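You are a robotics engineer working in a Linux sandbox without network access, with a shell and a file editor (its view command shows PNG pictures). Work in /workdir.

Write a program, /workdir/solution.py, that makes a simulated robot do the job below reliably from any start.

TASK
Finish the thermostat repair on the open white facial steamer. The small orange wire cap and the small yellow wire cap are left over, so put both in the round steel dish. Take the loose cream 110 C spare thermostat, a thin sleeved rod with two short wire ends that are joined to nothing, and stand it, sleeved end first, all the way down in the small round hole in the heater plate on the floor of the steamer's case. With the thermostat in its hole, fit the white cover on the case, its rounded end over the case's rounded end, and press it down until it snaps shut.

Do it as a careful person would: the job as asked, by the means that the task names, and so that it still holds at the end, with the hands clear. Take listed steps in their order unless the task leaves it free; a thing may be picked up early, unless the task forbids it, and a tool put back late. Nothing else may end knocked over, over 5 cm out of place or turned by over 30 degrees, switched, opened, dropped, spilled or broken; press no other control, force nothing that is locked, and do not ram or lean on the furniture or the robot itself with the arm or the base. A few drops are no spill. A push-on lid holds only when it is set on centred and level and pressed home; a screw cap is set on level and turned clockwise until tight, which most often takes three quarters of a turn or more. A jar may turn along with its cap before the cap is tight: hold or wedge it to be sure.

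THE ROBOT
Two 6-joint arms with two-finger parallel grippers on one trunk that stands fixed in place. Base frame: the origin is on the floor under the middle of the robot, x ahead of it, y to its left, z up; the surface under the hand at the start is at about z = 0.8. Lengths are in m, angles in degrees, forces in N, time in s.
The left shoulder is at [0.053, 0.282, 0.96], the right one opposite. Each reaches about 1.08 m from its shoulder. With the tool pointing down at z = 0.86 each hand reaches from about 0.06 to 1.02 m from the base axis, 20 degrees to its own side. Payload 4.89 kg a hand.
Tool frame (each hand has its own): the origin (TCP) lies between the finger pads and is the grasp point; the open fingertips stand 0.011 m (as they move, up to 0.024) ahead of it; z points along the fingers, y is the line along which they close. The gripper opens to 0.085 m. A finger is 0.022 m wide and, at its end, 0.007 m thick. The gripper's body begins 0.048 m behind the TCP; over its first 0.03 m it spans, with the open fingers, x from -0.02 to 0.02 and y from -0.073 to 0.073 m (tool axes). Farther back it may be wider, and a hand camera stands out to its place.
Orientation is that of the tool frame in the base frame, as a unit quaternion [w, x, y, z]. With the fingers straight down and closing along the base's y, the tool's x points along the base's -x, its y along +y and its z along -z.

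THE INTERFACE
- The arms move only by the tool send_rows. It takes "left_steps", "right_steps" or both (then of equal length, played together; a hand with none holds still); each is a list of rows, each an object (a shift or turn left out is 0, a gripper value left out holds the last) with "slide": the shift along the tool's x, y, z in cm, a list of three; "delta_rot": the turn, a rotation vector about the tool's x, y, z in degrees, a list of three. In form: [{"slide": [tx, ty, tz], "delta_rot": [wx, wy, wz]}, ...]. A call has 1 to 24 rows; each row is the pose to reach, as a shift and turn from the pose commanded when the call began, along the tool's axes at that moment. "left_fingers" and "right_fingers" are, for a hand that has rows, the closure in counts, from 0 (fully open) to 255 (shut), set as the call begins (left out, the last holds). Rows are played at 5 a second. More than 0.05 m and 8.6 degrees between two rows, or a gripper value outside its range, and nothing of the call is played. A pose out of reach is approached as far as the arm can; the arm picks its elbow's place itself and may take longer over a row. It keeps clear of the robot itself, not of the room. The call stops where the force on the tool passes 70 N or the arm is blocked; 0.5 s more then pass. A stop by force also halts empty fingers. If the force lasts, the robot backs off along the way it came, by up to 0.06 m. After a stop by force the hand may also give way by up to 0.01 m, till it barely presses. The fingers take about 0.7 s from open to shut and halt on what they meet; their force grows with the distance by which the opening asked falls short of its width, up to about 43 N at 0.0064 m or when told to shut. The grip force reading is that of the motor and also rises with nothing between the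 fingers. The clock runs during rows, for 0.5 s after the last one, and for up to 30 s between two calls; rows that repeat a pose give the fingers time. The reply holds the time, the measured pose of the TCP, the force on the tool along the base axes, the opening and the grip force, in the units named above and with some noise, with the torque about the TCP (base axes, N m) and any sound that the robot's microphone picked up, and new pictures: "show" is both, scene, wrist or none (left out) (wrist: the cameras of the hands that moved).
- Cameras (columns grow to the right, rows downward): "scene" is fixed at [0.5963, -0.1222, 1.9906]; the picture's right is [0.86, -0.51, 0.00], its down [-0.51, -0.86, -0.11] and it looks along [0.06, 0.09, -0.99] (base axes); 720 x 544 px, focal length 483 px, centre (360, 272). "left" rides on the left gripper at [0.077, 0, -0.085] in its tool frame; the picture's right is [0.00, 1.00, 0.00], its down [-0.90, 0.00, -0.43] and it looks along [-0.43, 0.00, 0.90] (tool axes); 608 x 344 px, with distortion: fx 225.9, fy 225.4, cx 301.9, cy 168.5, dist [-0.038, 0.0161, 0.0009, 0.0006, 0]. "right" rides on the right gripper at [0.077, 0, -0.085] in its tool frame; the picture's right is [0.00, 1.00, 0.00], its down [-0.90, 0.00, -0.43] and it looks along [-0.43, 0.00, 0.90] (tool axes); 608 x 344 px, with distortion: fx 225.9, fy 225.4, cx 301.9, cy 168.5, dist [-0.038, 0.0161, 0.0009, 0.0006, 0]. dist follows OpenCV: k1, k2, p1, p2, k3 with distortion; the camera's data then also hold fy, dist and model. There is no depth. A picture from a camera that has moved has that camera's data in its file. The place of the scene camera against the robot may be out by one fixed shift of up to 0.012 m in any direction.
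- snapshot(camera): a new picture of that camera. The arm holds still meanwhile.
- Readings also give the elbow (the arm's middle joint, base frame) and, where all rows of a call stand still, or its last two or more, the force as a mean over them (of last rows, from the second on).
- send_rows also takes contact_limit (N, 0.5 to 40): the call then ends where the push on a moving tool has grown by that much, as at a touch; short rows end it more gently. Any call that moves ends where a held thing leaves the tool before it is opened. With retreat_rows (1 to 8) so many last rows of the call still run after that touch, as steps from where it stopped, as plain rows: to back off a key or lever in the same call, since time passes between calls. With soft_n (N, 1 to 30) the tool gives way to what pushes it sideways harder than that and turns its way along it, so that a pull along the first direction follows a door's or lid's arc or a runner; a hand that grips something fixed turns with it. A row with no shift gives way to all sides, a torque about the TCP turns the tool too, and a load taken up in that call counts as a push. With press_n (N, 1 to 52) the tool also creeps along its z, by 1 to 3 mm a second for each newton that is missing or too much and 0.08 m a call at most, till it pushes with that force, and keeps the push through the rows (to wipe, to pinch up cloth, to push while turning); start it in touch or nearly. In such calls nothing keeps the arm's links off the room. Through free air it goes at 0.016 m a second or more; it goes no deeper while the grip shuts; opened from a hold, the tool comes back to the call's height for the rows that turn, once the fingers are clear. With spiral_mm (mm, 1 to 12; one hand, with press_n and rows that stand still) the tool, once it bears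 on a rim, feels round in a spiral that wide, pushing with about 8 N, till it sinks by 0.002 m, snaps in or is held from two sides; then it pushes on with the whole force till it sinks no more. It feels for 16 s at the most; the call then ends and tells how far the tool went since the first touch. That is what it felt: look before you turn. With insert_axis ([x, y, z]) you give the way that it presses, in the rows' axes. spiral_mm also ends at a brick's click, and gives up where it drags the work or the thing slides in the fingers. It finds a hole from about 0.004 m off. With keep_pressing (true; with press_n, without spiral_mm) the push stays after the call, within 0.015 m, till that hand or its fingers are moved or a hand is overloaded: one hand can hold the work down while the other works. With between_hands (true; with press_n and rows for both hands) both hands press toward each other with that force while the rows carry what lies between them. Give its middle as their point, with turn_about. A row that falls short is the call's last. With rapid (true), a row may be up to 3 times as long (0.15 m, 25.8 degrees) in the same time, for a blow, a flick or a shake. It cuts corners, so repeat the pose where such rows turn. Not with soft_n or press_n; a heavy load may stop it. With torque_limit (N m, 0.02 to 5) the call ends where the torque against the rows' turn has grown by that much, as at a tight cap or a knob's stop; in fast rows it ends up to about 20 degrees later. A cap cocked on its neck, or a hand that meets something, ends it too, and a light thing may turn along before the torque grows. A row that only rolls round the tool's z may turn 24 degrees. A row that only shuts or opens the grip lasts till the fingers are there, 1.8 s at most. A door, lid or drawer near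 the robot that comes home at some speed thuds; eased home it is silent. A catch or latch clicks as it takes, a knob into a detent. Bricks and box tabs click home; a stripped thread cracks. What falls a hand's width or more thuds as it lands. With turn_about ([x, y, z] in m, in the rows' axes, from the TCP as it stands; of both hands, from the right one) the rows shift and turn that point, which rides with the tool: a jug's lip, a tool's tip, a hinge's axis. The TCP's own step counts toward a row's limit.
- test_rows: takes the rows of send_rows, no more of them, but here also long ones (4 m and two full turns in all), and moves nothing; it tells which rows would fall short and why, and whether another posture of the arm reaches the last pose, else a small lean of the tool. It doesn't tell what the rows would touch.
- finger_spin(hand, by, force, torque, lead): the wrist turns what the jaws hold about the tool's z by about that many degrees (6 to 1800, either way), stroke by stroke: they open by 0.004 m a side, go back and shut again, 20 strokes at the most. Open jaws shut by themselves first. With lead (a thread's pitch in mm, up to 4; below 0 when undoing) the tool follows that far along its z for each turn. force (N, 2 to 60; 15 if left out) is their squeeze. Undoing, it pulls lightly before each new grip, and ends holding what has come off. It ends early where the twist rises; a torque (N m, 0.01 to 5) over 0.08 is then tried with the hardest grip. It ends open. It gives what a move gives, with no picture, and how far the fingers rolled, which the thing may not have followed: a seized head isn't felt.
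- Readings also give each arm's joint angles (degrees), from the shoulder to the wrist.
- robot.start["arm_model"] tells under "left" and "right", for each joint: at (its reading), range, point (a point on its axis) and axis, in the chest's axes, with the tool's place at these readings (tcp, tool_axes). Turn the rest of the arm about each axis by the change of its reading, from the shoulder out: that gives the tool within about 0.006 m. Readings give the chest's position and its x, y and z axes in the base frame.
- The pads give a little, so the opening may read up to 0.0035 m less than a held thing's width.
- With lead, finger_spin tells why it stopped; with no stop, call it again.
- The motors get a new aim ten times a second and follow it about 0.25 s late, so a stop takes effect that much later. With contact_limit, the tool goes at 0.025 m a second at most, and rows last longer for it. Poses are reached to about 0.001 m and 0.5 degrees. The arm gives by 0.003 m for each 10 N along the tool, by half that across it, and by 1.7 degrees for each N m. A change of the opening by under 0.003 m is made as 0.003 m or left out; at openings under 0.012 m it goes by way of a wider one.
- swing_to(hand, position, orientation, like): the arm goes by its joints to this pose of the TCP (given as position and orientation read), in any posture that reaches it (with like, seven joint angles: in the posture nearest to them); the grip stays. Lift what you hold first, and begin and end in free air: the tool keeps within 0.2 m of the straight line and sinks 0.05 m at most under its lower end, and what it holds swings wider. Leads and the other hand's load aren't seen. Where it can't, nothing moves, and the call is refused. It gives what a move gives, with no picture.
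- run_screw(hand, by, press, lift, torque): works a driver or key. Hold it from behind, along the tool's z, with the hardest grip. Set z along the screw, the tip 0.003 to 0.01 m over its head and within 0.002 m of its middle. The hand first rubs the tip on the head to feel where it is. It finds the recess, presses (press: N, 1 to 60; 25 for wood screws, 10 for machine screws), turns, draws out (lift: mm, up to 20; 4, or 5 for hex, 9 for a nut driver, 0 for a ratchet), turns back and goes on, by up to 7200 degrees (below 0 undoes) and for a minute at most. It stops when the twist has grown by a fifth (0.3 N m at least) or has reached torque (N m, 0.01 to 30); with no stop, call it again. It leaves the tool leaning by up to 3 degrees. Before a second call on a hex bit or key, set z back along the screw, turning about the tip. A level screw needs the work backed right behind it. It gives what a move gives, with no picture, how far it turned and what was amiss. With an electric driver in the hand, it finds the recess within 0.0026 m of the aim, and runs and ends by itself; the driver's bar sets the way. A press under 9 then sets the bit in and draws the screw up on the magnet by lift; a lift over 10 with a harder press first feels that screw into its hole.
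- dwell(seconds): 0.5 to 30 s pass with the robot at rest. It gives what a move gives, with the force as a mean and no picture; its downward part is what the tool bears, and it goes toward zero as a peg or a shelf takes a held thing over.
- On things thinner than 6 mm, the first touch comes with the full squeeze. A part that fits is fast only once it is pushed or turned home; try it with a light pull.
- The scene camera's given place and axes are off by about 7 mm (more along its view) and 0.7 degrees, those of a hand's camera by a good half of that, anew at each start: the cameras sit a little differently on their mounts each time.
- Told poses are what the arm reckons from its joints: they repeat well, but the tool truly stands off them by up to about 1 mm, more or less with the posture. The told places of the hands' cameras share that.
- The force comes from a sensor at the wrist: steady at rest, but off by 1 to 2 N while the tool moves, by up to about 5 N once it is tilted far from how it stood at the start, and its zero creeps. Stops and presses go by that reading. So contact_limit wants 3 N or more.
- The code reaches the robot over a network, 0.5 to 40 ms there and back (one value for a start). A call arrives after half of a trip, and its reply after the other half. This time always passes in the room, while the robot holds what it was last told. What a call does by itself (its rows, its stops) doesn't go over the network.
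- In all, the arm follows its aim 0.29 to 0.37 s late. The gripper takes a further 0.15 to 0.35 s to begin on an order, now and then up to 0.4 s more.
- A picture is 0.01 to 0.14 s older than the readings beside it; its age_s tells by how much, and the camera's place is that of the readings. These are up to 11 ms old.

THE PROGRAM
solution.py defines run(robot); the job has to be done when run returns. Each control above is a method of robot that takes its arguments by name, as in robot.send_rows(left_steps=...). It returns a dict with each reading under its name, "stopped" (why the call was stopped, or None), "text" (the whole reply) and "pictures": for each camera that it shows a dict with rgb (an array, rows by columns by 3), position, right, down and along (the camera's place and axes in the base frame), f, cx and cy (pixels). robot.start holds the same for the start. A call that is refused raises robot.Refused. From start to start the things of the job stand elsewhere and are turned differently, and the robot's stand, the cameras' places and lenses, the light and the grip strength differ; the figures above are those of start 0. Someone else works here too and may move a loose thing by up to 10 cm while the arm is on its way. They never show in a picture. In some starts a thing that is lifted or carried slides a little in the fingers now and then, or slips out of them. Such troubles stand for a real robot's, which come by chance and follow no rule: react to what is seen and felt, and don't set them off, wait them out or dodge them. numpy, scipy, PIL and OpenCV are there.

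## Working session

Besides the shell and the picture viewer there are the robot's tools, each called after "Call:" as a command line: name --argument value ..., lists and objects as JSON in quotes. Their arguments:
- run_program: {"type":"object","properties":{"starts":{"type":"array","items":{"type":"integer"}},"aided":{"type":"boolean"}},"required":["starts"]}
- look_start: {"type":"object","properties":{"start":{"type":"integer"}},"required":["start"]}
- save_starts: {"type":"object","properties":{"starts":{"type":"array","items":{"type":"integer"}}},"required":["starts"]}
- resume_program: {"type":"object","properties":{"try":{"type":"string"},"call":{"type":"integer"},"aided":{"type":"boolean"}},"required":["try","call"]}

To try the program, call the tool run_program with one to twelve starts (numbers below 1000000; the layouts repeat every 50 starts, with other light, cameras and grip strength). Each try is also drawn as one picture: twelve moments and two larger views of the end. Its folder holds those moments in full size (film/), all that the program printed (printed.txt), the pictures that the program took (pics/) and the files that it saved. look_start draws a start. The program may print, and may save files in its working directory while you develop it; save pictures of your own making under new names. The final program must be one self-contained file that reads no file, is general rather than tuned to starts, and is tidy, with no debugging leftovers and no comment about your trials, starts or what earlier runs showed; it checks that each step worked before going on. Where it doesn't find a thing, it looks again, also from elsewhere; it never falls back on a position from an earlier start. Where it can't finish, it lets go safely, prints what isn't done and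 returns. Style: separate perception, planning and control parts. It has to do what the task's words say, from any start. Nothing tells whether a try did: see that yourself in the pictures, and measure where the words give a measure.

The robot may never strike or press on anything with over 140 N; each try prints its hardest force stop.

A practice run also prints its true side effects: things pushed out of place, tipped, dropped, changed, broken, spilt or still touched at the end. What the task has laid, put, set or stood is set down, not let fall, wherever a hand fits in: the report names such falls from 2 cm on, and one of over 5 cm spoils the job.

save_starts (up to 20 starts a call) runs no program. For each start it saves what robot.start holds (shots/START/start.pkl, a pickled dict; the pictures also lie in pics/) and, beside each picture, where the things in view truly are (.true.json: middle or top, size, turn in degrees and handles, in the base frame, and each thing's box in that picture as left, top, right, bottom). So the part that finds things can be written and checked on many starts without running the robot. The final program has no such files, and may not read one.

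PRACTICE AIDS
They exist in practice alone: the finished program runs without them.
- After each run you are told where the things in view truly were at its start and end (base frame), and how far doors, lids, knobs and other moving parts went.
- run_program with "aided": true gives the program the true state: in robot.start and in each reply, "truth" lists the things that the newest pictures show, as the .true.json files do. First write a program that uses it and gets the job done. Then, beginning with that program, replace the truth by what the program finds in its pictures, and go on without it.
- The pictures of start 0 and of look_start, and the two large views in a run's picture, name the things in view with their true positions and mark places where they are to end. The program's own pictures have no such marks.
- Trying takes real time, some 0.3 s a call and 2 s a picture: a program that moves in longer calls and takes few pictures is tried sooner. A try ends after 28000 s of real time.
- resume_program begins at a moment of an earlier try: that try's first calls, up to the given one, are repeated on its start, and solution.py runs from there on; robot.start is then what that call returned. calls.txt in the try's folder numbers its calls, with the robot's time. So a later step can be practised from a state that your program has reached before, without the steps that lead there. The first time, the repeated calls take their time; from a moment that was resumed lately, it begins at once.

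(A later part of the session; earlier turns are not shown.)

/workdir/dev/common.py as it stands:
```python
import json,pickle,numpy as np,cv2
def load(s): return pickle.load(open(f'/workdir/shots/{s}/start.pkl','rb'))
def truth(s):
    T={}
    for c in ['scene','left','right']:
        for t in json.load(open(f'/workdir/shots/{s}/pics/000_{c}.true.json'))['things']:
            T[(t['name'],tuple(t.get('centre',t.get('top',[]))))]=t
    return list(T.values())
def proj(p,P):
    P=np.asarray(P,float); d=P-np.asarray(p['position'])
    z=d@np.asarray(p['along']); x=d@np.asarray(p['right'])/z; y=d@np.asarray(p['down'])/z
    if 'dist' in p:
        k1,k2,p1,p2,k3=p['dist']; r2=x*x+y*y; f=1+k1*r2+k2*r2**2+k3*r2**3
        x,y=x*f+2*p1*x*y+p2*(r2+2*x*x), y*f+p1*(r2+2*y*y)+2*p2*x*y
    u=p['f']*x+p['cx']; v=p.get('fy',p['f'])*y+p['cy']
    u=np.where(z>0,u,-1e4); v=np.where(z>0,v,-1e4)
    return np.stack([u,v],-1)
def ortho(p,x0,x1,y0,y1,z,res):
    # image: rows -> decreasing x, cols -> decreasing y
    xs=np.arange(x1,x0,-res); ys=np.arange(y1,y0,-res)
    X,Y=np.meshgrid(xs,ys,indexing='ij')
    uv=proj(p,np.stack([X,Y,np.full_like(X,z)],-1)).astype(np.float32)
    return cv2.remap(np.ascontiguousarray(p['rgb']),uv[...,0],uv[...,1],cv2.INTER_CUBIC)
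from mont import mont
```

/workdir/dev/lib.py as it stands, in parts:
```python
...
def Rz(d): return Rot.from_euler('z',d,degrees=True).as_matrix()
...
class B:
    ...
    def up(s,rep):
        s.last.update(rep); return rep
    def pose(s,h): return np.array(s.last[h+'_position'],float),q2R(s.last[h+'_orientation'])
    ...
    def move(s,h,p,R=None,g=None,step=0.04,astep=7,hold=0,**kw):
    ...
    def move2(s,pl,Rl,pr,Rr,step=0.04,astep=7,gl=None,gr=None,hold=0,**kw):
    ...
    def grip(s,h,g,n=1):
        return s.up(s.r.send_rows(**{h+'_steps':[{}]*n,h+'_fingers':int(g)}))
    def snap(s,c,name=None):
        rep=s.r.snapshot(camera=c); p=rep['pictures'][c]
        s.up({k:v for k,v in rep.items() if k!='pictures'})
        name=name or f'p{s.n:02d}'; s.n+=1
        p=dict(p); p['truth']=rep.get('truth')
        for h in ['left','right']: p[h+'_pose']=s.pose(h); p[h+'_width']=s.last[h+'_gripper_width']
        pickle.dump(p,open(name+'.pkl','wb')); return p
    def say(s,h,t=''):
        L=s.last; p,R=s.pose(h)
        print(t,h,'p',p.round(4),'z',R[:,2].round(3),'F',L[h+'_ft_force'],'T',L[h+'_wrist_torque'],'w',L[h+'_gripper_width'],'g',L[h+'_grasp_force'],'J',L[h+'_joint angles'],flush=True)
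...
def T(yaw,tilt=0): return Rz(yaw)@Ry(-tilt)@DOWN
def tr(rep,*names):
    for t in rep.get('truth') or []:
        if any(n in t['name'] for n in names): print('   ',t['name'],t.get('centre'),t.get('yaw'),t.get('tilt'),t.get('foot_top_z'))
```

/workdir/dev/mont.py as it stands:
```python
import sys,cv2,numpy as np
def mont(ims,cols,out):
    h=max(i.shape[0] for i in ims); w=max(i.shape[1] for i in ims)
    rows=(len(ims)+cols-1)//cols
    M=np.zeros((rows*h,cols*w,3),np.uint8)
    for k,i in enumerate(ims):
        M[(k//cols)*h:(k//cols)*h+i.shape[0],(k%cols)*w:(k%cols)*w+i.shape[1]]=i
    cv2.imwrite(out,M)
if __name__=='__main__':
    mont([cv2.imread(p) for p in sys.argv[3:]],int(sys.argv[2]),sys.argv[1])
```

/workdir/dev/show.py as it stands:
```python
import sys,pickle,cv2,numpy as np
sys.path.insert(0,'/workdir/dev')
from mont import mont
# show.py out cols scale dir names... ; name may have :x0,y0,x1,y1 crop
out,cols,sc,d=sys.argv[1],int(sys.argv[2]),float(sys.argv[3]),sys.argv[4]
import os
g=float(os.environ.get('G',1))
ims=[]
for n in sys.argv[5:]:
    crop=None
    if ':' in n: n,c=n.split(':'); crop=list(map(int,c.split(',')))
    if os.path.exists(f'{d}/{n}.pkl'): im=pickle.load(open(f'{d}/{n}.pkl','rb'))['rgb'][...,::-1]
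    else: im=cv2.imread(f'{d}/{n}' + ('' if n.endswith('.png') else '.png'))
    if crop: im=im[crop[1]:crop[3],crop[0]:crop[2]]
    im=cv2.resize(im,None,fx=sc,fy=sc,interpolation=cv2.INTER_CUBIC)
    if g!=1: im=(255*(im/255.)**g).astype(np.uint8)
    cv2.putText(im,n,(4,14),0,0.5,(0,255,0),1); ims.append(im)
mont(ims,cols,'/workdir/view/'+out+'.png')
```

```bash
cd /workdir; cat > dev/e5.py <<'E'
def run(robot):
    b=B(robot)
    h='right'
    def dw(t,s=1): b.up(robot.dwell(seconds=s)); b.say(h,t)
    b.move(h,[0.78,-0.30,0.915],T(-82),step=0.02)
    b.move(h,[0.78,-0.28,1.0],T(-82),step=0.02); tr(b.snap(h,'a0'),'cover')
    b.move(h,[0.645,0.1125,1.0],T(-90),step=0.025,hold=1); tr(b.snap(h,'a1'),'cover')
    b.move(h,[0.645,0.1125,0.98],T(-90),hold=1); tr(b.snap(h,'a2'),'cover'); dw('above')
    for z in [0.974,0.971,0.969,0.967,0.965]:
        b.move(h,[0.645,0.1125,z],T(-90),hold=1); dw('z'); tr(b.snap(h,f'z{int(z*1000)}'),'cover')
        if b.last['right_ft_force'][2]>1: break
    b.grip(h,180); 
    b.move(h,[0.645,0.125,1.02],T(-90),hold=1); tr(b.snap(h,'a3'),'cover')
    b.move(h,[0.645,-0.02,1.02],T(-90),g=255,hold=1); dw('over')
    rep=b.move(h,[0.645,-0.02,0.97],T(-90),contact_limit=4); b.say(h); tr(b.snap(h,'a4'),'cover')
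    for f in [10,20,30,40,50]:
        rep=b.up(robot.send_rows(right_steps=[{}]*4,press_n=f)); b.say(h,f); print([ (k,v) for k,v in rep.items() if 'sound' in k or 'hear' in k], rep['stopped']); tr(b.snap(h,'a5'),'cover')
        if f==30: print(rep['text'])
    b.move(h,[0.645,0.125,1.02],T(-90),hold=1); tr(b.snap(h,'a6'),'cover')
E
cat dev/lib.py dev/e5.py > solution.py; tail -2 runs/007_start0/calls.txt
```

```text
44 58.4 s dwell
45 58.5 s snapshot
```

Call:
resume_program --try "007_start0" --call 45 --aided true

```text
start 0: the program ran to its end; ended at 97 s after 42 calls; force stops 1, the hardest at 82 N; side effects: steamer/cap is still touched; picture: runs/008_start0/film.png
truly, at the start (base frame, m): wire cap middle [0.894, 0.316, 0.81], turned 96.0 degrees; steel parts dish middle [0.394, 0.026, 0.821], turned -82.0 degrees; wire cap middle [0.902, 0.277, 0.81], turned 79.0 degrees; spare thermostat middle [0.401, -0.15, 0.804], turned 90.0 degrees; heater hole top [0.673, 0.01, 0.819], turned -90.0 degrees; facial steamer middle [0.645, -0.008, 0.875], turned -90.0 degrees; steam nozzle middle [0.645, -0.25, 0.87], turned to 0.0 degrees (shut 0.0, open 90.0); heat knob middle [0.545, -0.024, 0.889], turned to 35.0 degrees (shut -35.0, open 35.0); white lamp lead middle [0.619, 0.076, 0.881]; steamer power switch middle [0.542, 0.031, 0.884], turned to -25.0 degrees (shut -25.0, open 25.0); insulating tape middle [0.65, 0.335, 0.814], turned 50.0 degrees; wired thermostat middle [0.596, -0.032, 0.844], turned 177.0 degrees; blue wire middle [0.661, 0.064, 0.871]; brown wire middle [0.619, 0.055, 0.851]; red wire middle [0.646, 0.04, 0.884]; thermostat lead middle [0.614, -0.004, 0.861]
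truly, at the end (base frame, m): wire cap middle [0.894, 0.317, 0.81], turned 96.0 degrees; steel parts dish middle [0.394, 0.026, 0.821], turned -82.0 degrees; wire cap middle [0.902, 0.277, 0.81], turned 79.0 degrees; spare thermostat middle [0.401, -0.15, 0.804], turned 90.0 degrees; facial steamer middle [0.646, -0.007, 0.875], turned -90.0 degrees; steamer cover middle [0.645, -0.007, 0.953], turned -90.0 degrees; arm set screw middle [0.642, -0.041, 0.886], turned to 0.0 degrees (shut 0.0, open 540.0); heat knob middle [0.546, -0.024, 0.889], turned to 35.0 degrees (shut -35.0, open 35.0); steamer power switch middle [0.543, 0.031, 0.884], turned to -25.0 degrees (shut -25.0, open 25.0); foam mat middle [0.721, 0.147, 0.802], turned -86.0 degrees; bit screwdriver middle [0.829, -0.03, 0.817], turned 104.0 degrees; steam nozzle middle [0.646, -0.249, 0.87], turned to 0.0 degrees (shut 0.0, open 90.0); insulating tape middle [0.705, 0.195, 0.814], turned -70.0 degrees; steamer cord middle [0.544, 0.491, 0.807]; blackened fuse middle [0.62, 0.47, 0.803], turned -11.0 degrees; insulating tape middle [0.65, 0.335, 0.814], turned 50.0 degrees
truly, parts that move: steam nozzle turns from 0 (shut) to 90 (open) degrees: 0 at the start, 0 to 0 on the way, 0 at the end; heat knob turns from -35 (shut) to 35 (open) degrees: 35 at the start, 35 to 35 on the way, 35 at the end; steamer power switch turns from -25 (shut) to 25 (open) degrees: -25 at the start, -25 to -25 on the way, -25 at the end; soldering station dial turns from 0 (shut) to 270 (open) degrees: 0 at the start, 0 to 0 on the way, 0 at the end; work lamp switch turns from -25 (shut) to 25 (open) degrees: 25 at the start, 25 to 25 on the way, 25 at the end; arm set screw turns from 0 (shut) to 540 (open) degrees: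 0 at the start, 0 to 0 on the way, 0 at the end
    0.003 -1.   ] F [0.4, -0.1, 1.0] T [0.04, -0.01, -0.02] w 0.0 g 33.4 J [23.5, 30.4, 0.0, 73.2, 103.6, 90.0, 113.6]
    steamer cover [0.645, -0.008, 0.953] -90.0 0 [0.937, 0.969]
10 right p [ 0.645  -0.0197  0.9925] z [ 0.004  0.001 -1.   ] F [-0.8, -1.0, 10.0] T [0.0, 0.04, -0.01] w 0.0 g 33.1 J [23.5, 30.3, 0.0, 73.3, 103.8, 90.0, 113.6]
[] None
    steamer cover [0.645, -0.008, 0.953] -90.0 0 [0.937, 0.969]
20 right p [ 0.645  -0.0197  0.9924] z [ 0.004  0.001 -1.   ] F [-2.0, -1.9, 20.1] T [0.0, 0.08, -0.02] w 0.0 g 33.1 J [23.5, 30.3, 0.0, 73.4, 104.1, 90.0, 113.6]
[] None
    steamer cover [0.645, -0.008, 0.953] -90.0 0 [0.937, 0.969]
30 right p [ 0.6451 -0.0197  0.9924] z [ 0.008  0.003 -1.   ] F [-2.9, -2.7, 29.7] T [-0.03, 0.15, 0.01] w 0.0 g 33.0 J [23.5, 30.3, 0.0, 73.6, 104.3, 90.1, 113.6]
[('heard', 'snap')] None
    steamer cover [0.645, -0.008, 0.953] -90.0 0 [0.937, 0.969]
clock: 93.4
left_position: [0.4988, 0.4502, 1.1005]
left_orientation: [0.0, 0.0, 1.0, 0.0]
left_ft_force: [-0.1, 0.1, 0.3]
left_mean force: [0.16, 0.13, 0.23]
left_wrist_torque: [-0.01, -0.02, 0.0]
left_gripper_width: 0.0853
left_grasp_force: 0.0
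left_joint angles: [-21.7, -9.5, 0.0, 104.9, 95.3, 90.0, -21.6]
left_elbow: [-0.003, 0.388, 1.379]
right_position: [0.6451, -0.0197, 0.9924]
right_orientation: [0.002, 0.708, 0.706, 0.004]
right_ft_force: [-2.9, -2.7, 29.7]
right_mean force: [-2.8, -2.36, 27.71]
right_wrist_torque: [-0.03, 0.15, 0.01]
right_gripper_width: 0.0
right_grasp_force: 33.0
right_joint angles: [23.5, 30.3, 0.0, 73.6, 104.3, 90.1, 113.6]
right_elbow: [0.2541, -0.328, 1.327]
right joints allow a turn about the tool's z of: [60.0, -280.0]
chest position: [-0.0007, 0.0001, 0.9598]
chest axes: [[1.0, 0.0, 0.0007], [0.0, 1.0, 0.0], [-0.0007, 0.0, 1.0]]
heard: snap
40 right p [ 0.6451 -0.0197  0.9923] z [ 0.014  0.003 -1.   ] F [-3.5, -1.5, 40.4] T [-0.04, 0.14, 0.0] w 0.0 g 33.2 J [23.5, 30.2, 0.0, 73.9, 104.8, 90.1, 113.6]
[] None
    steamer cover [0.645, -0.007, 0.953] -90.0 0 [0.937, 0.969]
50 right p [ 0.6453 -0.0196  0.9922] z [ 0.016  0.004 -1.   ] F [-4.9, -2.3, 50.2] T [-0.1, 0.21, 0.0] w 0.0 g 32.9 J [23.5, 30.1, 0.0, 74.0, 105.0, 90.1, 113.6]
[] None
    steamer cover [0.645, -0.007, 0.953] -90.0 0 [0.937, 0.969]
STOP right stopped in row 3 (right hand): the force on the tool passed its limit at 82 N (the readings are from after the stop); the commanded pose is now the measured one
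    steamer cover [0.645, -0.007, 0.953] -90.0 0 [0.937, 0.969]
```

```bash
cd /workdir; cat runs/008_start0/printed.txt | cut -c1-190; G=0.8 python3 dev/show.py a 2 1.2 runs/008_start0 a1 a2 a3 a6
```

```text
    steamer cover [0.797, -0.399, 0.99] -82.0 0 [0.974, 1.007]
    steamer cover [0.646, -0.008, 0.988] -89.0 1 [0.97, 1.006]
    steamer cover [0.645, -0.008, 0.97] -90.0 1 [0.952, 0.987]
above right p [0.6449 0.1123 0.9799] z [ 0.003 -0.003 -1.   ] F [-0.4, -0.6, -1.1] T [0.25, -0.07, -0.02] w 0.0099 g 42.8 J [32.6, 43.1, 0.0, 54.0, 97.2, 90.3, 122.7]
z right p [0.6452 0.1128 0.9739] z [ 0.003 -0.003 -1.   ] F [-0.1, -0.4, -1.0] T [0.21, -0.02, -0.02] w 0.0099 g 42.8 J [32.6, 43.3, 0.0, 54.6, 97.9, 90.3, 122.8]
    steamer cover [0.645, -0.008, 0.963] -90.0 1 [0.945, 0.981]
z right p [0.6448 0.1121 0.9711] z [-0.003  0.006 -1.   ] F [0.4, -0.6, -0.8] T [0.24, 0.04, -0.01] w 0.0099 g 42.4 J [32.4, 43.2, 0.0, 55.1, 98.3, 89.6, 122.5]
    steamer cover [0.645, -0.008, 0.959] -90.0 1 [0.94, 0.978]
z right p [0.6454 0.113  0.9691] z [ 0.    -0.006 -1.   ] F [-0.1, -0.4, -0.1] T [0.21, -0.04, -0.02] w 0.0099 g 42.4 J [32.6, 43.6, 0.0, 54.7, 98.2, 90.2, 122.3]
    steamer cover [0.646, -0.007, 0.958] -89.0 1 [0.94, 0.976]
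z right p [0.6448 0.1125 0.9674] z [-0.001  0.004 -1.   ] F [-1.3, 1.3, 0.4] T [0.18, 0.04, -0.04] w 0.0099 g 42.9 J [32.5, 43.4, 0.0, 55.4, 98.8, 89.8, 122.7]
    steamer cover [0.645, -0.008, 0.956] -90.0 1 [0.938, 0.974]
z right p [0.6451 0.1124 0.9674] z [ 0.     0.003 -1.   ] F [-2.1, 0.9, 4.1] T [0.16, 0.06, -0.06] w 0.0099 g 42.4 J [32.5, 43.4, 0.0, 55.4, 98.8, 89.8, 122.7]
    steamer cover [0.645, -0.008, 0.956] -90.0 1 [0.938, 0.974]
    steamer cover [0.645, -0.008, 0.953] -90.0 0 [0.937, 0.969]
over right p [ 0.6452 -0.0197  1.0203] z [ 0.     0.003 -1.   ] F [-0.1, -0.2, -0.3] T [0.04, -0.03, 0.0] w 0.0 g 31.0 J [23.5, 29.6, 0.0, 70.3, 100.0, 89.9, 113.6]
STOP right stopped in row 2 (right hand): the force on the tool changed by as much as was asked; the commanded pose now lies on the row's line, as far along as the tool got
 right p [ 0.645  -0.0197  0.9926] z [ 0.     0.003 -1.   ] F [0.4, -0.1, 1.0] T [0.04, -0.01, -0.02] w 0.0 g 33.4 J [23.5, 30.4, 0.0, 73.2, 103.6, 90.0, 113.6]
    steamer cover [0.645, -0.008, 0.953] -90.0 0 [0.937, 0.969]
10 right p [ 0.645  -0.0197  0.9925] z [ 0.004  0.001 -1.   ] F [-0.8, -1.0, 10.0] T [0.0, 0.04, -0.01] w 0.0 g 33.1 J [23.5, 30.3, 0.0, 73.3, 103.8, 90.0, 113.6]
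[] None
    steamer cover [0.645, -0.008, 0.953] -90.0 0 [0.937, 0.969]
20 right p [ 0.645  -0.0197  0.9924] z [ 0.004  0.001 -1.   ] F [-2.0, -1.9, 20.1] T [0.0, 0.08, -0.02] w 0.0 g 33.1 J [23.5, 30.3, 0.0, 73.4, 104.1, 90.0, 113.6]
[] None
    steamer cover [0.645, -0.008, 0.953] -90.0 0 [0.937, 0.969]
30 right p [ 0.6451 -0.0197  0.9924] z [ 0.008  0.003 -1.   ] F [-2.9, -2.7, 29.7] T [-0.03, 0.15, 0.01] w 0.0 g 33.0 J [23.5, 30.3, 0.0, 73.6, 104.3, 90.1, 113.6]
[('heard', 'snap')] None
    steamer cover [0.645, -0.008, 0.953] -90.0 0 [0.937, 0.969]
clock: 93.4
left_position: [0.4988, 0.4502, 1.1005]
left_orientation: [0.0, 0.0, 1.0, 0.0]
left_ft_force: [-0.1, 0.1, 0.3]
left_mean force: [0.16, 0.13, 0.23]
left_wrist_torque: [-0.01, -0.02, 0.0]
left_gripper_width: 0.0853
left_grasp_force: 0.0
left_joint angles: [-21.7, -9.5, 0.0, 104.9, 95.3, 90.0, -21.6]
left_elbow: [-0.003, 0.388, 1.379]
right_position: [0.6451, -0.0197, 0.9924]
right_orientation: [0.002, 0.708, 0.706, 0.004]
right_ft_force: [-2.9, -2.7, 29.7]
right_mean force: [-2.8, -2.36, 27.71]
right_wrist_torque: [-0.03, 0.15, 0.01]
right_gripper_width: 0.0
right_grasp_force: 33.0
right_joint angles: [23.5, 30.3, 0.0, 73.6, 104.3, 90.1, 113.6]
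right_elbow: [0.2541, -0.328, 1.327]
right joints allow a turn about the tool's z of: [60.0, -280.0]
chest position: [-0.0007, 0.0001, 0.9598]
chest axes: [[1.0, 0.0, 0.0007], [0.0, 1.0, 0.0], [-0.0007, 0.0, 1.0]]
heard: snap
40 right p [ 0.6451 -0.0197  0.9923] z [ 0.014  0.003 -1.   ] F [-3.5, -1.5, 40.4] T [-0.04, 0.14, 0.0] w 0.0 g 33.2 J [23.5, 30.2, 0.0, 73.9, 104.8, 90.1, 113.6]
[] None
    steamer cover [0.645, -0.007, 0.953] -90.0 0 [0.937, 0.969]
50 right p [ 0.6453 -0.0196  0.9922] z [ 0.016  0.004 -1.   ] F [-4.9, -2.3, 50.2] T [-0.1, 0.21, 0.0] w 0.0 g 32.9 J [23.5, 30.1, 0.0, 74.0, 105.0, 90.1, 113.6]
[] None
    steamer cover [0.645, -0.007, 0.953] -90.0 0 [0.937, 0.969]
STOP right stopped in row 3 (right hand): the force on the tool passed its limit at 82 N (the readings are from after the stop); the commanded pose is now the measured one
    steamer cover [0.645, -0.007, 0.953] -90.0 0 [0.937, 0.969]
```

View /workdir/view/a.png

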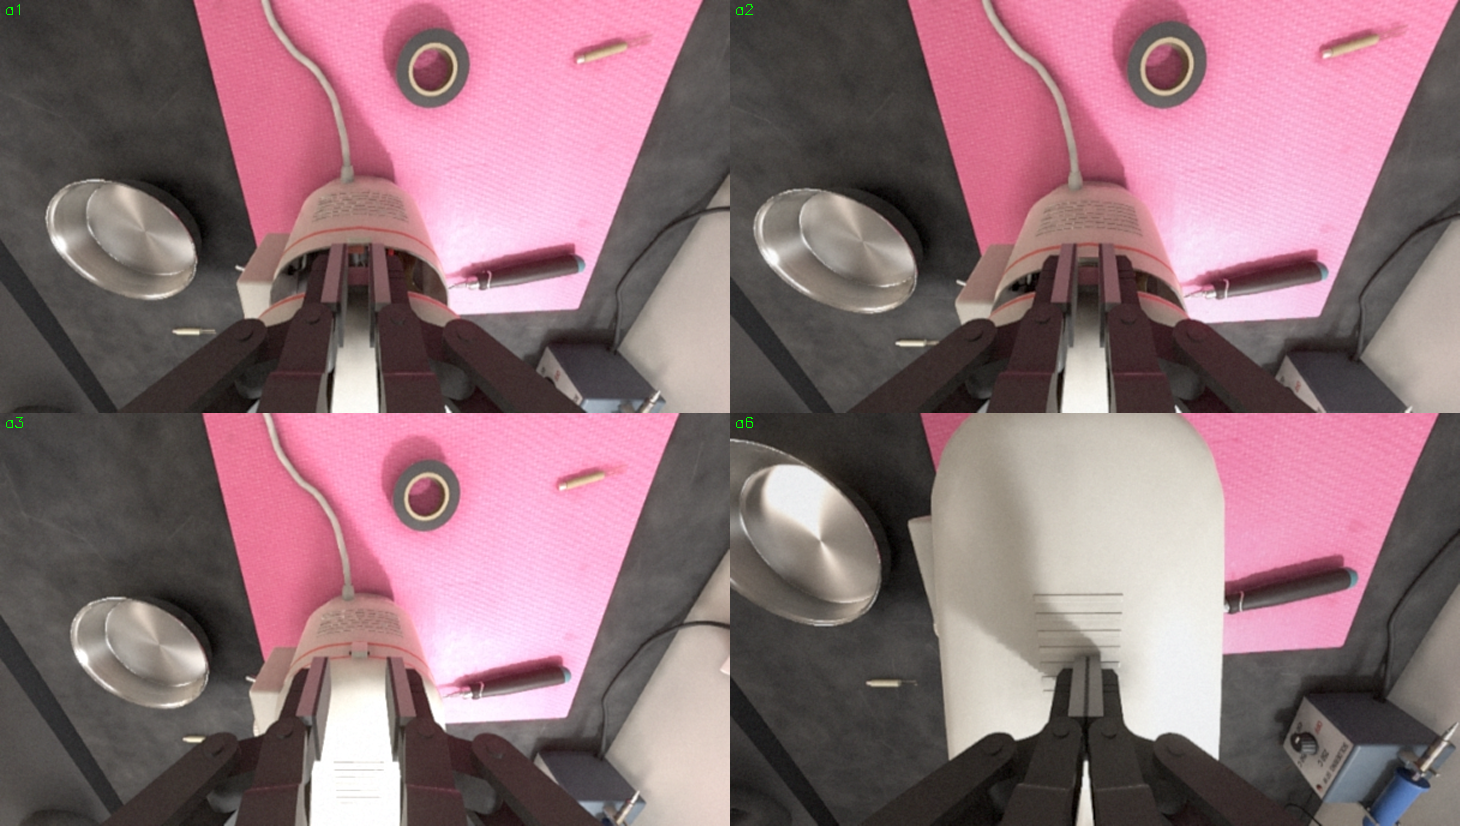

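```bash
cd /workdir
cat > dev/e6.py <<'E'
def run(robot):
    b=B(robot)
    h='right'
    def dw(h,t,s=1): b.up(robot.dwell(seconds=s)); b.say(h,t)
    print(robot.test_rows(left_steps=[{'slide':[20,7,25]},{'slide':[25,10,25]},{'slide':[-60,0,25]}]))
    # tip at x=.370, sleeve top at .410
    b.move(h,[0.383,-0.15,0.87],T(0),g=170,hold=1)
    b.move(h,[0.383,-0.15,0.81],T(0),contact_limit=4); b.say(h)
    z=b.pose(h)[0][2]
    b.move(h,[0.383,-0.15,0.825],T(0),hold=1); b.say(h)
    b.grip(h,255); b.say(h)
    b.move(h,[0.383,-0.15,0.9],T(0)); tr(b.snap(h,'a0'),'spare')
    b.move(h,[0.42,-0.1,1.0],T(0))
    H=np.array([0.42,0,1.0]); RA=T(90,45); RB=T(-90,45)
    # rod axis 0.0215 beyond A's tcp; sleeve top 0.027 along -xA
    top=H+RA@[-0.027,0,0.0215]
    zb=RB[:,2]
    b.move2(top-zb*0.09,RB,H,RA,gl=170,hold=1); b.say('left'); b.say('right')
    tr(b.snap('left','a1'),'spare'); b.snap('right','a1r')
    b.move('left',top-zb*(0.024+0.008),RB,step=0.02,hold=1); b.snap('left','a2'); b.snap('right','a2r')
    b.grip('left',255); b.say('left','wires?'); b.say('right'); tr(b.snap('left','a3'),'spare')
    b.grip('left',200)
    b.move('left',top-zb*(0.024-0.008),RB,step=0.02,hold=1)
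    b.grip('left',255); b.say('left','sleeve'); b.say('right'); tr(b.snap('left','a4'),'spare');b.snap('right','a4r')
    b.grip('right',170)
    b.move('right',H-RA[:,2]*0.06,RA,step=0.02,hold=1); tr(b.snap('left','a5'),'spare');b.snap('right','a5r')
    b.move2([0.673,0.01,1.03],T(0),[0.45,-0.35,1.08],T(0),hold=1); tr(b.snap('left','a6'),'spare'); b.say('left')
E
cat dev/lib.py dev/e6.py > solution.py
```

```text
(no output)
```

Call:
run_program --starts '[0]' --aided true

```text
start 0: the program ran to its end; ended at 27 s after 27 calls; force stops 0; side effects: spare thermostat is still touched; picture: runs/009_start0/film.png
truly, at the start (base frame, m): wire cap middle [0.894, 0.316, 0.81], turned 96.0 degrees; steel parts dish middle [0.394, 0.026, 0.821], turned -82.0 degrees; wire cap middle [0.902, 0.277, 0.81], turned 79.0 degrees; spare thermostat middle [0.401, -0.15, 0.804], turned 90.0 degrees; heater hole top [0.673, 0.01, 0.819], turned -90.0 degrees; facial steamer middle [0.645, -0.008, 0.875], turned -90.0 degrees; steam nozzle middle [0.645, -0.25, 0.87], turned to 0.0 degrees (shut 0.0, open 90.0); heat knob middle [0.545, -0.024, 0.889], turned to 35.0 degrees (shut -35.0, open 35.0); white lamp lead middle [0.619, 0.076, 0.881]; steamer power switch middle [0.542, 0.031, 0.884], turned to -25.0 degrees (shut -25.0, open 25.0); insulating tape middle [0.65, 0.335, 0.814], turned 50.0 degrees; wired thermostat middle [0.596, -0.032, 0.844], turned 177.0 degrees; blue wire middle [0.661, 0.064, 0.871]; brown wire middle [0.619, 0.055, 0.851]; red wire middle [0.646, 0.04, 0.884]; thermostat lead middle [0.614, -0.004, 0.861]
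truly, at the end (base frame, m): wire cap middle [0.894, 0.316, 0.81], turned 96.0 degrees; steel parts dish middle [0.394, 0.026, 0.821], turned -82.0 degrees; wire cap middle [0.902, 0.277, 0.81], turned 79.0 degrees; spare thermostat middle [0.672, 0.01, 1.005], turned -90.0 degrees; heater hole top [0.673, 0.01, 0.819], turned -90.0 degrees; facial steamer middle [0.645, -0.008, 0.875], turned -90.0 degrees; red wire splice middle [0.655, 0.002, 0.882], turned 106.0 degrees; red wire middle [0.646, 0.04, 0.884]; white switch lead middle [0.605, 0.063, 0.9]; arm set screw middle [0.641, -0.042, 0.886], turned to 0.0 degrees (shut 0.0, open 540.0); blue wire middle [0.661, 0.064, 0.871]; white lamp lead middle [0.619, 0.076, 0.881]; heater wire middle [0.662, 0.048, 0.857]; thermostat lead middle [0.614, -0.004, 0.861]; rear strap screw middle [0.669, -0.048, 0.86], turned to 0.0 degrees (shut 0.0, open 540.0); front strap screw middle [0.621, -0.048, 0.86], turned to 0.0 degrees (shut 0.0, open 540.0)
truly, parts that move: steam nozzle turns from 0 (shut) to 90 (open) degrees: 0 at the start, 0 to 0 on the way, 0 at the end; heat knob turns from -35 (shut) to 35 (open) degrees: 35 at the start, 35 to 35 on the way, 35 at the end; steamer power switch turns from -25 (shut) to 25 (open) degrees: -25 at the start, -25 to -25 on the way, -25 at the end; arm set screw turns from 0 (shut) to 540 (open) degrees: 0 at the start, 0 to 0 on the way, 0 at the end; rear strap screw turns from 0 (shut) to 540 (open) degrees: 0 at the start, 0 to 0 on the way, 0 at the end; front strap screw turns from 0 (shut) to 540 (open) degrees: 0 at the start, 0 to 0 on the way, 0 at the end
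0.859], [0.619, 0.004, 0.883], [0.64, -0.001, 0.882]], 'top_z': 0.896}, {'name': 'thermostat lead', 'centre': [0.614, -0.004, 0.861], 'corners': [[0.641, -0.004, 0.882], [0.641, -0.004, 0.882], [0.601, 0.007, 0.845], [0.599, -0.012, 0.844]], 'top_z': 0.883}], 'pictures': {}}
STOP right stopped in row 2 (right hand): the force on the tool changed by as much as was asked; the commanded pose now lies on the row's line, as far along as the tool got
 right p [ 0.383  -0.1498  0.8235] z [-0.002  0.002 -1.   ] F [0.4, -0.2, 0.8] T [0.07, -0.03, 0.0] w 0.0285 g 0.0 J [21.3, 8.8, 0.0, 134.5, 143.2, 89.9, 21.3]
 right p [ 0.3827 -0.1497  0.8245] z [ 0.006 -0.004 -1.   ] F [-0.2, -0.6, -0.5] T [0.1, -0.04, -0.02] w 0.0285 g 0.1 J [21.6, 8.6, 0.0, 134.6, 143.5, 90.3, 21.6]
 right p [ 0.3827 -0.1497  0.8245] z [ 0.006 -0.004 -1.   ] F [-0.1, -0.6, -0.3] T [0.1, -0.03, -0.01] w 0.0065 g 41.7 J [21.6, 8.6, 0.0, 134.6, 143.5, 90.3, 21.6]
    spare thermostat [0.402, -0.151, 0.88] 90.0 91 [0.876, 0.884]
 left p [0.4196 0.0978 1.0675] z [ 0.001 -0.706 -0.708] F [-2.5, 1.4, 0.1] T [-0.15, -0.25, 0.28] w 0.0288 g 0.0 J [2.7, -13.6, 0.0, 124.4, 113.5, 45.2, -86.0]
 right p [ 4.208e-01 -3.000e-04  9.992e-01] z [ 0.005  0.708 -0.706] F [0.9, -0.7, 2.3] T [-0.24, 0.04, 0.06] w 0.0065 g 41.8 J [16.8, 1.7, 0.0, 126.6, 144.8, 47.5, -66.4]
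    spare thermostat [0.42, 0.027, 0.997] 180.0 45 [0.972, 1.021]
wires? left p [0.42   0.057  1.0265] z [ 0.    -0.71  -0.704] F [-2.3, 1.7, 0.3] T [-0.15, -0.3, 0.31] w 0.0047 g 39.7 J [8.7, -6.9, 0.0, 127.6, 129.5, 45.3, -77.7]
 right p [ 4.207e-01 -2.000e-04  9.992e-01] z [-0.002  0.707 -0.707] F [0.2, -0.5, 2.1] T [-0.21, 0.02, 0.06] w 0.0065 g 42.4 J [16.7, 1.7, 0.0, 126.4, 144.0, 47.3, -67.2]
    spare thermostat [0.42, 0.027, 0.997] -180.0 45 [0.972, 1.021]
sleeve left p [0.4199 0.0456 1.0151] z [-0.002 -0.707 -0.707] F [-1.0, 0.9, 0.1] T [-0.13, -0.23, 0.31] w 0.0065 g 41.5 J [10.5, -4.7, 0.0, 128.0, 133.5, 46.0, -75.3]
 right p [ 4.206e-01 -3.000e-04  9.993e-01] z [-0.002  0.707 -0.707] F [-0.5, -0.5, 2.6] T [-0.24, 0.02, 0.03] w 0.0065 g 41.6 J [16.7, 1.7, 0.0, 126.4, 144.0, 47.3, -67.2]
    spare thermostat [0.42, 0.027, 0.997] -180.0 45 [0.972, 1.021]
    spare thermostat [0.42, 0.027, 0.997] -180.0 45 [0.972, 1.021]
    spare thermostat [0.672, 0.01, 1.005] -90.0 1 [0.974, 1.036]
 left p [0.673  0.0101 1.0301] z [ 0.002  0.002 -1.   ] F [0.4, -0.4, 0.2] T [0.05, 0.03, -0.01] w 0.0065 g 41.8 J [23.4, 33.6, 0.0, 62.5, 96.1, 90.2, 23.0]
```

```bash
cd /workdir; cat runs/009_start0/printed.txt | cut -c1-900 | head -8; G=0.7 python3 dev/show.py a 4 2 runs/009_start0 $(for n in a0 a1 a1r a2 a2r a3 a4 a4r a5 a5r a6; do echo $n:210,110,400,330; done)
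```

```text
{'stopped': None, 'text': "left hand would fall short: row 2, 3 (row 2: the arm would meet the robot's body; short by 0.056 m and 0.0 degrees; no clear posture reaches the last pose from here)", 'left hand would fall short': "row 2, 3 (row 2: the arm would meet the robot's body; short by 0.056 m and 0.0 degrees; no clear posture reaches the last pose from here)", 'truth': [{'name': 'wire cap', 'centre': [0.894, 0.316, 0.81], 'size': [0.01, 0.01, 0.032], 'yaw': 96.0, 'tilt': 90, 'foot_top_z': [0.805, 0.815]}, {'name': 'steel parts dish', 'centre': [0.394, 0.026, 0.821], 'size': [0.15, 0.146, 0.042], 'yaw': -82.0, 'tilt': 0, 'foot_top_z': [0.8, 0.842]}, {'name': 'wire cap', 'centre': [0.902, 0.277, 0.81], 'size': [0.01, 0.01, 0.032], 'yaw': 79.0, 'tilt': 90, 'foot_top_z': [0.805, 0.815]}, {'name': 'spare thermostat', 'centre': [0.401, -0.15, 0.804], 'size': [0.007, 0.007, 0.062], 'yaw': 90
STOP right stopped in row 2 (right hand): the force on the tool changed by as much as was asked; the commanded pose now lies on the row's line, as far along as the tool got
 right p [ 0.383  -0.1498  0.8235] z [-0.002  0.002 -1.   ] F [0.4, -0.2, 0.8] T [0.07, -0.03, 0.0] w 0.0285 g 0.0 J [21.3, 8.8, 0.0, 134.5, 143.2, 89.9, 21.3]
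 right p [ 0.3827 -0.1497  0.8245] z [ 0.006 -0.004 -1.   ] F [-0.2, -0.6, -0.5] T [0.1, -0.04, -0.02] w 0.0285 g 0.1 J [21.6, 8.6, 0.0, 134.6, 143.5, 90.3, 21.6]
 right p [ 0.3827 -0.1497  0.8245] z [ 0.006 -0.004 -1.   ] F [-0.1, -0.6, -0.3] T [0.1, -0.03, -0.01] w 0.0065 g 41.7 J [21.6, 8.6, 0.0, 134.6, 143.5, 90.3, 21.6]
    spare thermostat [0.402, -0.151, 0.88] 90.0 91 [0.876, 0.884]
 left p [0.4196 0.0978 1.0675] z [ 0.001 -0.706 -0.708] F [-2.5, 1.4, 0.1] T [-0.15, -0.25, 0.28] w 0.0288 g 0.0 J [2.7, -13.6, 0.0, 124.4, 113.5, 45.2, -86.0]
 right p [ 4.208e-01 -3.000e-04  9.992e-01] z [ 0.005  0.708 -0.706] F [0.9, -0.7, 2.3] T [-0.24, 0.04, 0.06] w 0.0065 g 41.8 J [16.8, 1.7, 0.0, 126.6, 144.8, 47.5, -66.4]
```

View /workdir/view/a.png

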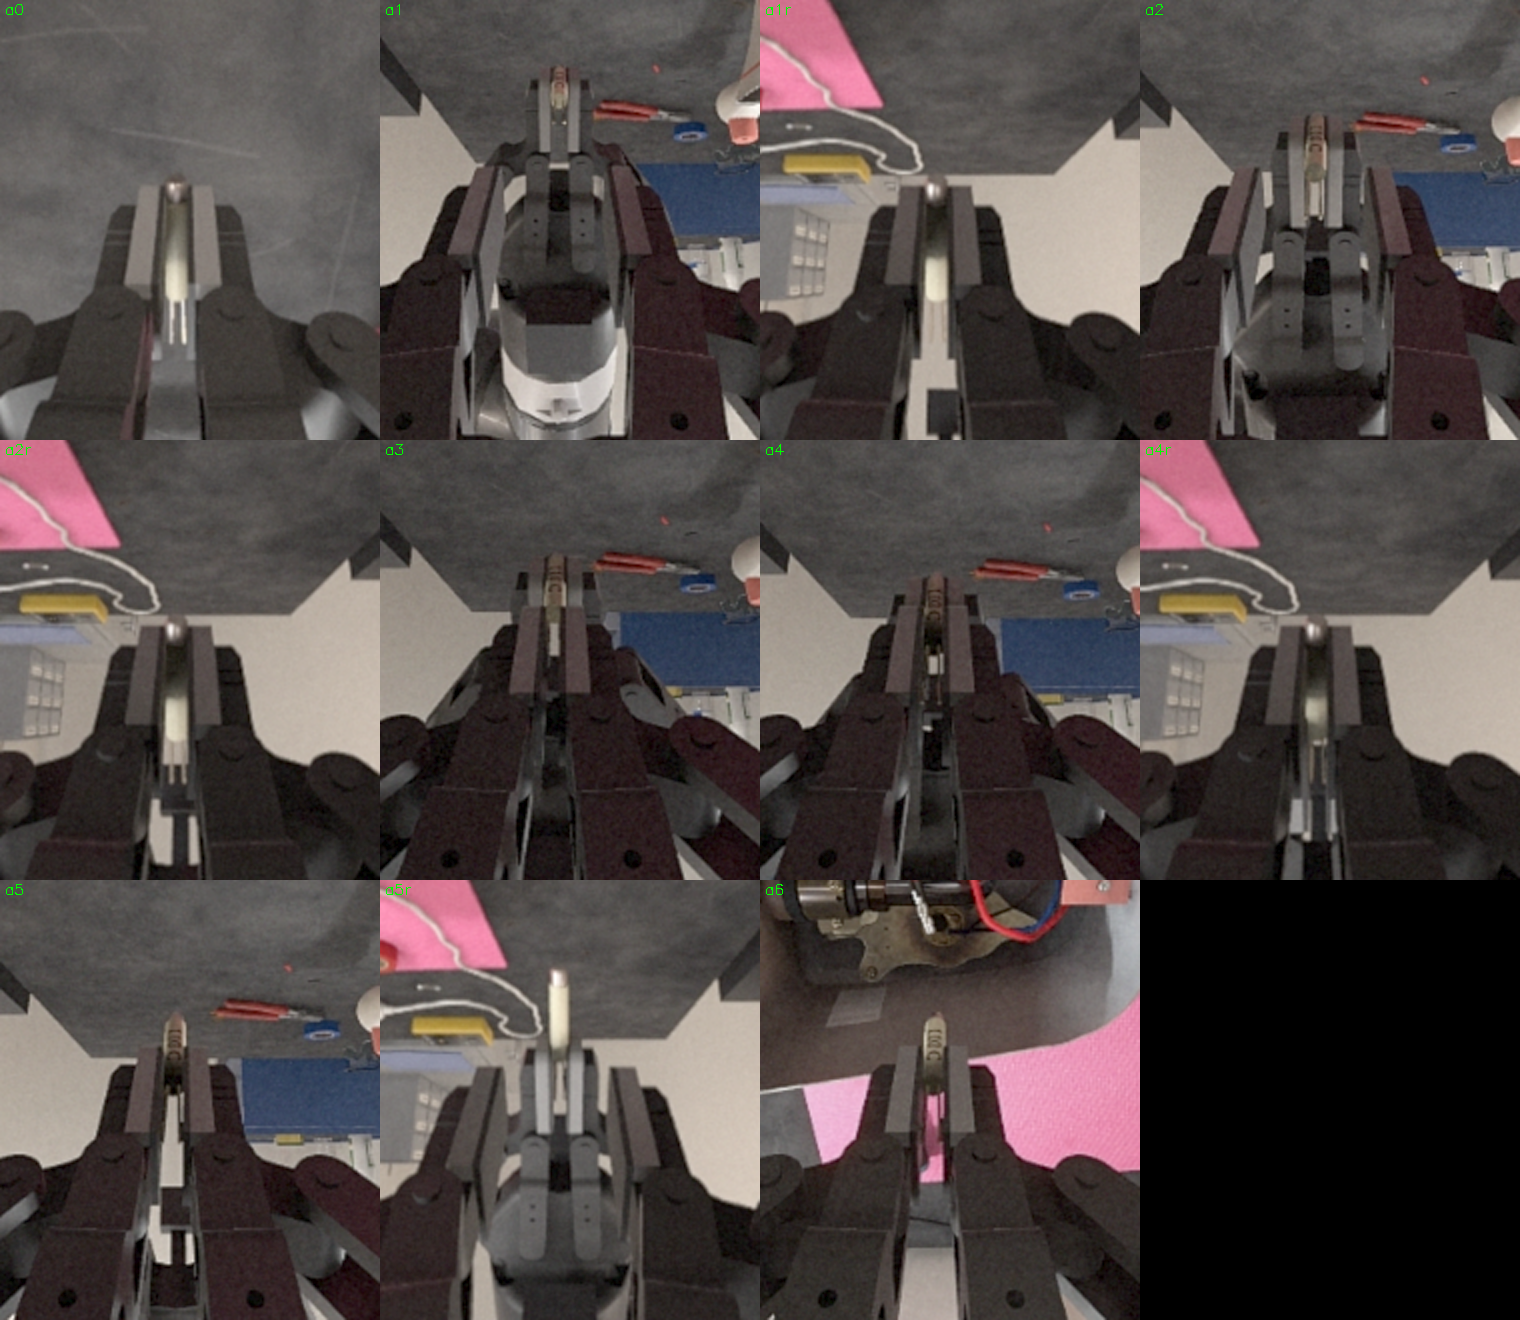

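```bash
cd /workdir
cat > dev/e7.py <<'E'
def run(robot):
    b=B(robot)
    def dw(h,t,s=1): b.up(robot.dwell(seconds=s)); b.say(h,t)
    H=np.array([0.42,0,1.0]); RA=T(90,45); RB=T(-90,45)@Rz(-90)
    print(RB.round(2))
    top=H+RA@[-0.027,0,0.0208]
    zb=RB[:,2]; off=-RB[:,0]*0.0065
    b.move('left',top-zb*0.09+off,RB,g=200,hold=1); b.say('left'); b.snap('left','a1')
    b.move('left',top-zb*(0.024+0.008)+off,RB,step=0.02,hold=1); b.snap('left','a2'); b.snap('right','a2r')
    b.grip('left',255); b.say('left','wires?'); b.say('right'); tr(b.snap('left','a3'),'spare')
    b.grip('right',170); b.say('left','alone')
    b.move('right',H-RA[:,2]*0.04,RA,step=0.02,hold=1); tr(b.snap('left','a5'),'spare');b.snap('right','a5r')
    R=T(11); tip=np.array([0.0065,0,0.072])
    b.move2([0.50,0.2,1.03],R,[0.45,-0.35,1.08],T(0),hold=1); tr(b.snap('left','a6'),'spare'); b.say('left')
    b.move('left',[0.42,0.3,1.0],R,hold=1); tr(b.snap('left','a7'),'spare')
    hole=np.array([0.673,0.01,0.851])
    b.move('left',hole+[0,0,0.13]-R@tip,R,hold=1); tr(b.snap('left','a8'),'spare'); b.say('left')
    for dz in [0.05,0.01]:
        b.move('left',hole+[0,0,dz]-R@tip,R,step=0.02,hold=1); tr(b.snap('left',f'b{int(dz*1000)}'),'spare','splice'); b.say('left')
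    b.move('left',hole+[0,0,-0.04]-R@tip,R,contact_limit=3); tr(b.snap('left','b1'),'spare','splice'); b.say('left')
    b.grip('left',215); tr(b.snap('left','b2'),'spare','splice'); b.say('left')
    b.move('left',hole+[0,0,0.06]-R@tip,R,step=0.015,hold=1); tr(b.snap('left','b3'),'spare','splice')
    b.move('left',hole+[0,0,0.12]-R@tip,R,hold=1); tr(b.snap('left','b4'),'spare','splice')
E
cat dev/lib.py dev/e7.py > solution.py; sed -n 1,14p runs/009_start0/calls.txt
```

```text
1 0.0 s test_rows
2 2.5 s send_rows
3 5.3 s send_rows
4 6.3 s send_rows
5 7.7 s send_rows
6 8.7 s send_rows
7 8.7 s snapshot
8 9.9 s send_rows
9 13.8 s send_rows
10 13.8 s snapshot
11 13.8 s snapshot
12 15.2 s send_rows
13 15.3 s snapshot
14 15.3 s snapshot
```

Call:
resume_program --try "009_start0" --call 11 --aided true

```text
start 0: the program ran to its end; ended at 42 s after 29 calls; force stops 0; side effects: none; picture: runs/010_start0/film.png
truly, at the start (base frame, m): wire cap middle [0.894, 0.316, 0.81], turned 96.0 degrees; steel parts dish middle [0.394, 0.026, 0.821], turned -82.0 degrees; wire cap middle [0.902, 0.277, 0.81], turned 79.0 degrees; spare thermostat middle [0.401, -0.15, 0.804], turned 90.0 degrees; heater hole top [0.673, 0.01, 0.819], turned -90.0 degrees; facial steamer middle [0.645, -0.008, 0.875], turned -90.0 degrees; steam nozzle middle [0.645, -0.25, 0.87], turned to 0.0 degrees (shut 0.0, open 90.0); heat knob middle [0.545, -0.024, 0.889], turned to 35.0 degrees (shut -35.0, open 35.0); white lamp lead middle [0.619, 0.076, 0.881]; steamer power switch middle [0.542, 0.031, 0.884], turned to -25.0 degrees (shut -25.0, open 25.0); insulating tape middle [0.65, 0.335, 0.814], turned 50.0 degrees; wired thermostat middle [0.596, -0.032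, 0.844], turned 177.0 degrees; blue wire middle [0.661, 0.064, 0.871]; brown wire middle [0.619, 0.055, 0.851]; red wire middle [0.646, 0.04, 0.884]; thermostat lead middle [0.614, -0.004, 0.861]
truly, at the end (base frame, m): wire cap middle [0.894, 0.316, 0.81], turned 96.0 degrees; steel parts dish middle [0.394, 0.026, 0.821], turned -82.0 degrees; wire cap middle [0.902, 0.277, 0.81], turned 79.0 degrees; spare thermostat middle [0.673, 0.009, 0.85], turned -169.0 degrees; heater hole top [0.673, 0.01, 0.819], turned -90.0 degrees; facial steamer middle [0.645, -0.008, 0.875], turned -90.0 degrees; red wire splice middle [0.653, 0.001, 0.882], turned 103.0 degrees; red wire middle [0.645, 0.04, 0.884]; white switch lead middle [0.605, 0.063, 0.9]; arm set screw middle [0.641, -0.042, 0.886], turned to 0.0 degrees (shut 0.0, open 540.0); blue wire middle [0.661, 0.064, 0.871]; white lamp lead middle [0.619, 0.076, 0.881]; heater wire middle [0.662, 0.048, 0.857]; rear strap screw middle [0.669, -0.048, 0.86], turned to 0.0 degrees (shut 0.0, open 540.0); thermostat lead middle [0.612, -0.004, 0.861]; front strap screw middle [0.621, -0.048, 0.86], turned to 0.0 degrees (shut 0.0, open 540.0)
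truly, parts that move: steam nozzle turns from 0 (shut) to 90 (open) degrees: 0 at the start, 0 to 0 on the way, 0 at the end; heat knob turns from -35 (shut) to 35 (open) degrees: 35 at the start, 35 to 35 on the way, 35 at the end; steamer power switch turns from -25 (shut) to 25 (open) degrees: -25 at the start, -25 to -25 on the way, -25 at the end; arm set screw turns from 0 (shut) to 540 (open) degrees: 0 at the start, 0 to 0 on the way, 0 at the end; rear strap screw turns from 0 (shut) to 540 (open) degrees: 0 at the start, 0 to 0 on the way, 0 at the end; front strap screw turns from 0 (shut) to 540 (open) degrees: 0 at the start, 0 to 0 on the way, 0 at the end; corner plate screw turns from 0 (shut) to 540 (open) degrees: 0 at the start, 0 to 0 on the way, 0 at the end; nose plate screw turns from 0 (shut) to 540 (open) degrees: 0 at the start, 0 to 0 on the way, 0 at the end
, 0.027, 0.998] -180.0 45 [0.973, 1.022]
alone left p [0.4264 0.0559 1.027 ] z [-0.003 -0.707 -0.707] F [-2.3, 1.4, 0.2] T [-0.14, -0.23, 0.24] w 0.0012 g 35.5 J [8.8, -6.0, 0.0, 126.6, 129.2, 45.5, 12.2]
    spare thermostat [0.42, 0.026, 0.998] 180.0 45 [0.974, 1.023]
    spare thermostat [0.494, 0.199, 0.99] -169.0 0 [0.959, 1.021]
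 left p [0.4995 0.1999 1.0309] z [ 0.003  0.006 -1.   ] F [0.2, 0.0, 0.2] T [0.01, 0.03, -0.01] w 0.0012 g 35.4 J [10.9, -0.3, 0.0, 107.0, 106.7, 90.3, 22.0]
    spare thermostat [0.414, 0.298, 0.958] -169.0 0 [0.927, 0.989]
    spare thermostat [0.673, 0.01, 1.012] -169.0 0 [0.981, 1.043]
 left p [0.6792 0.0117 1.053 ] z [ 0.    -0.002 -1.   ] F [-0.2, 0.1, -0.3] T [-0.01, -0.02, 0.0] w 0.0012 g 35.2 J [23.0, 34.0, 0.0, 58.6, 92.6, 89.9, 34.0]
    spare thermostat [0.673, 0.01, 0.933] -169.0 0 [0.901, 0.964]
    red wire splice [0.655, 0.002, 0.882] 106.0 90 [0.88, 0.884]
 left p [0.6791 0.0115 0.9734] z [ 0.    -0.002 -1.   ] F [0.3, 0.4, 0.3] T [-0.05, 0.03, 0.01] w 0.0012 g 35.7 J [23.0, 35.7, 0.0, 67.6, 103.3, 89.9, 34.0]
    spare thermostat [0.674, 0.01, 0.893] -169.0 1 [0.862, 0.924]
    red wire splice [0.655, 0.002, 0.882] 106.0 90 [0.88, 0.884]
 left p [0.6797 0.0113 0.9336] z [ 0.003  0.006 -1.   ] F [0.7, -0.2, 0.2] T [0.05, 0.09, 0.01] w 0.0012 g 35.2 J [23.1, 37.3, 0.0, 70.9, 108.2, 90.4, 34.2]
STOP left stopped in row 2 (left hand): the force on the tool changed by as much as was asked; the commanded pose now lies on the row's line, as far along as the tool got
    spare thermostat [0.673, 0.009, 0.85] -169.0 0 [0.819, 0.881]
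    red wire splice [0.653, 0.001, 0.882] 103.0 90 [0.88, 0.885]
    brown wire splice [0.616, 0.015, 0.842] 13.0 90 [0.84, 0.844]
 left p [0.6794 0.0106 0.8907] z [-0.002 -0.    -1.   ] F [0.5, 0.8, 1.2] T [-0.08, 0.05, 0.0] w 0.0012 g 35.2 J [23.0, 39.5, 0.0, 73.8, 113.2, 89.9, 34.1]
    spare thermostat [0.673, 0.009, 0.85] -169.0 0 [0.819, 0.881]
    red wire splice [0.653, 0.001, 0.882] 103.0 90 [0.88, 0.885]
    brown wire splice [0.616, 0.015, 0.842] 13.0 90 [0.84, 0.844]
 left p [0.6794 0.0106 0.8907] z [-0.002 -0.    -1.   ] F [0.3, 0.5, 0.4] T [-0.09, 0.05, 0.0] w 0.0127 g 0.0 J [23.0, 39.5, 0.0, 73.8, 113.2, 89.9, 34.1]
    spare thermostat [0.673, 0.009, 0.85] -169.0 0 [0.819, 0.881]
    red wire splice [0.653, 0.001, 0.882] 103.0 90 [0.88, 0.885]
    spare thermostat [0.673, 0.009, 0.85] -169.0 0 [0.819, 0.881]
    red wire splice [0.653, 0.001, 0.882] 103.0 90 [0.88, 0.885]
```

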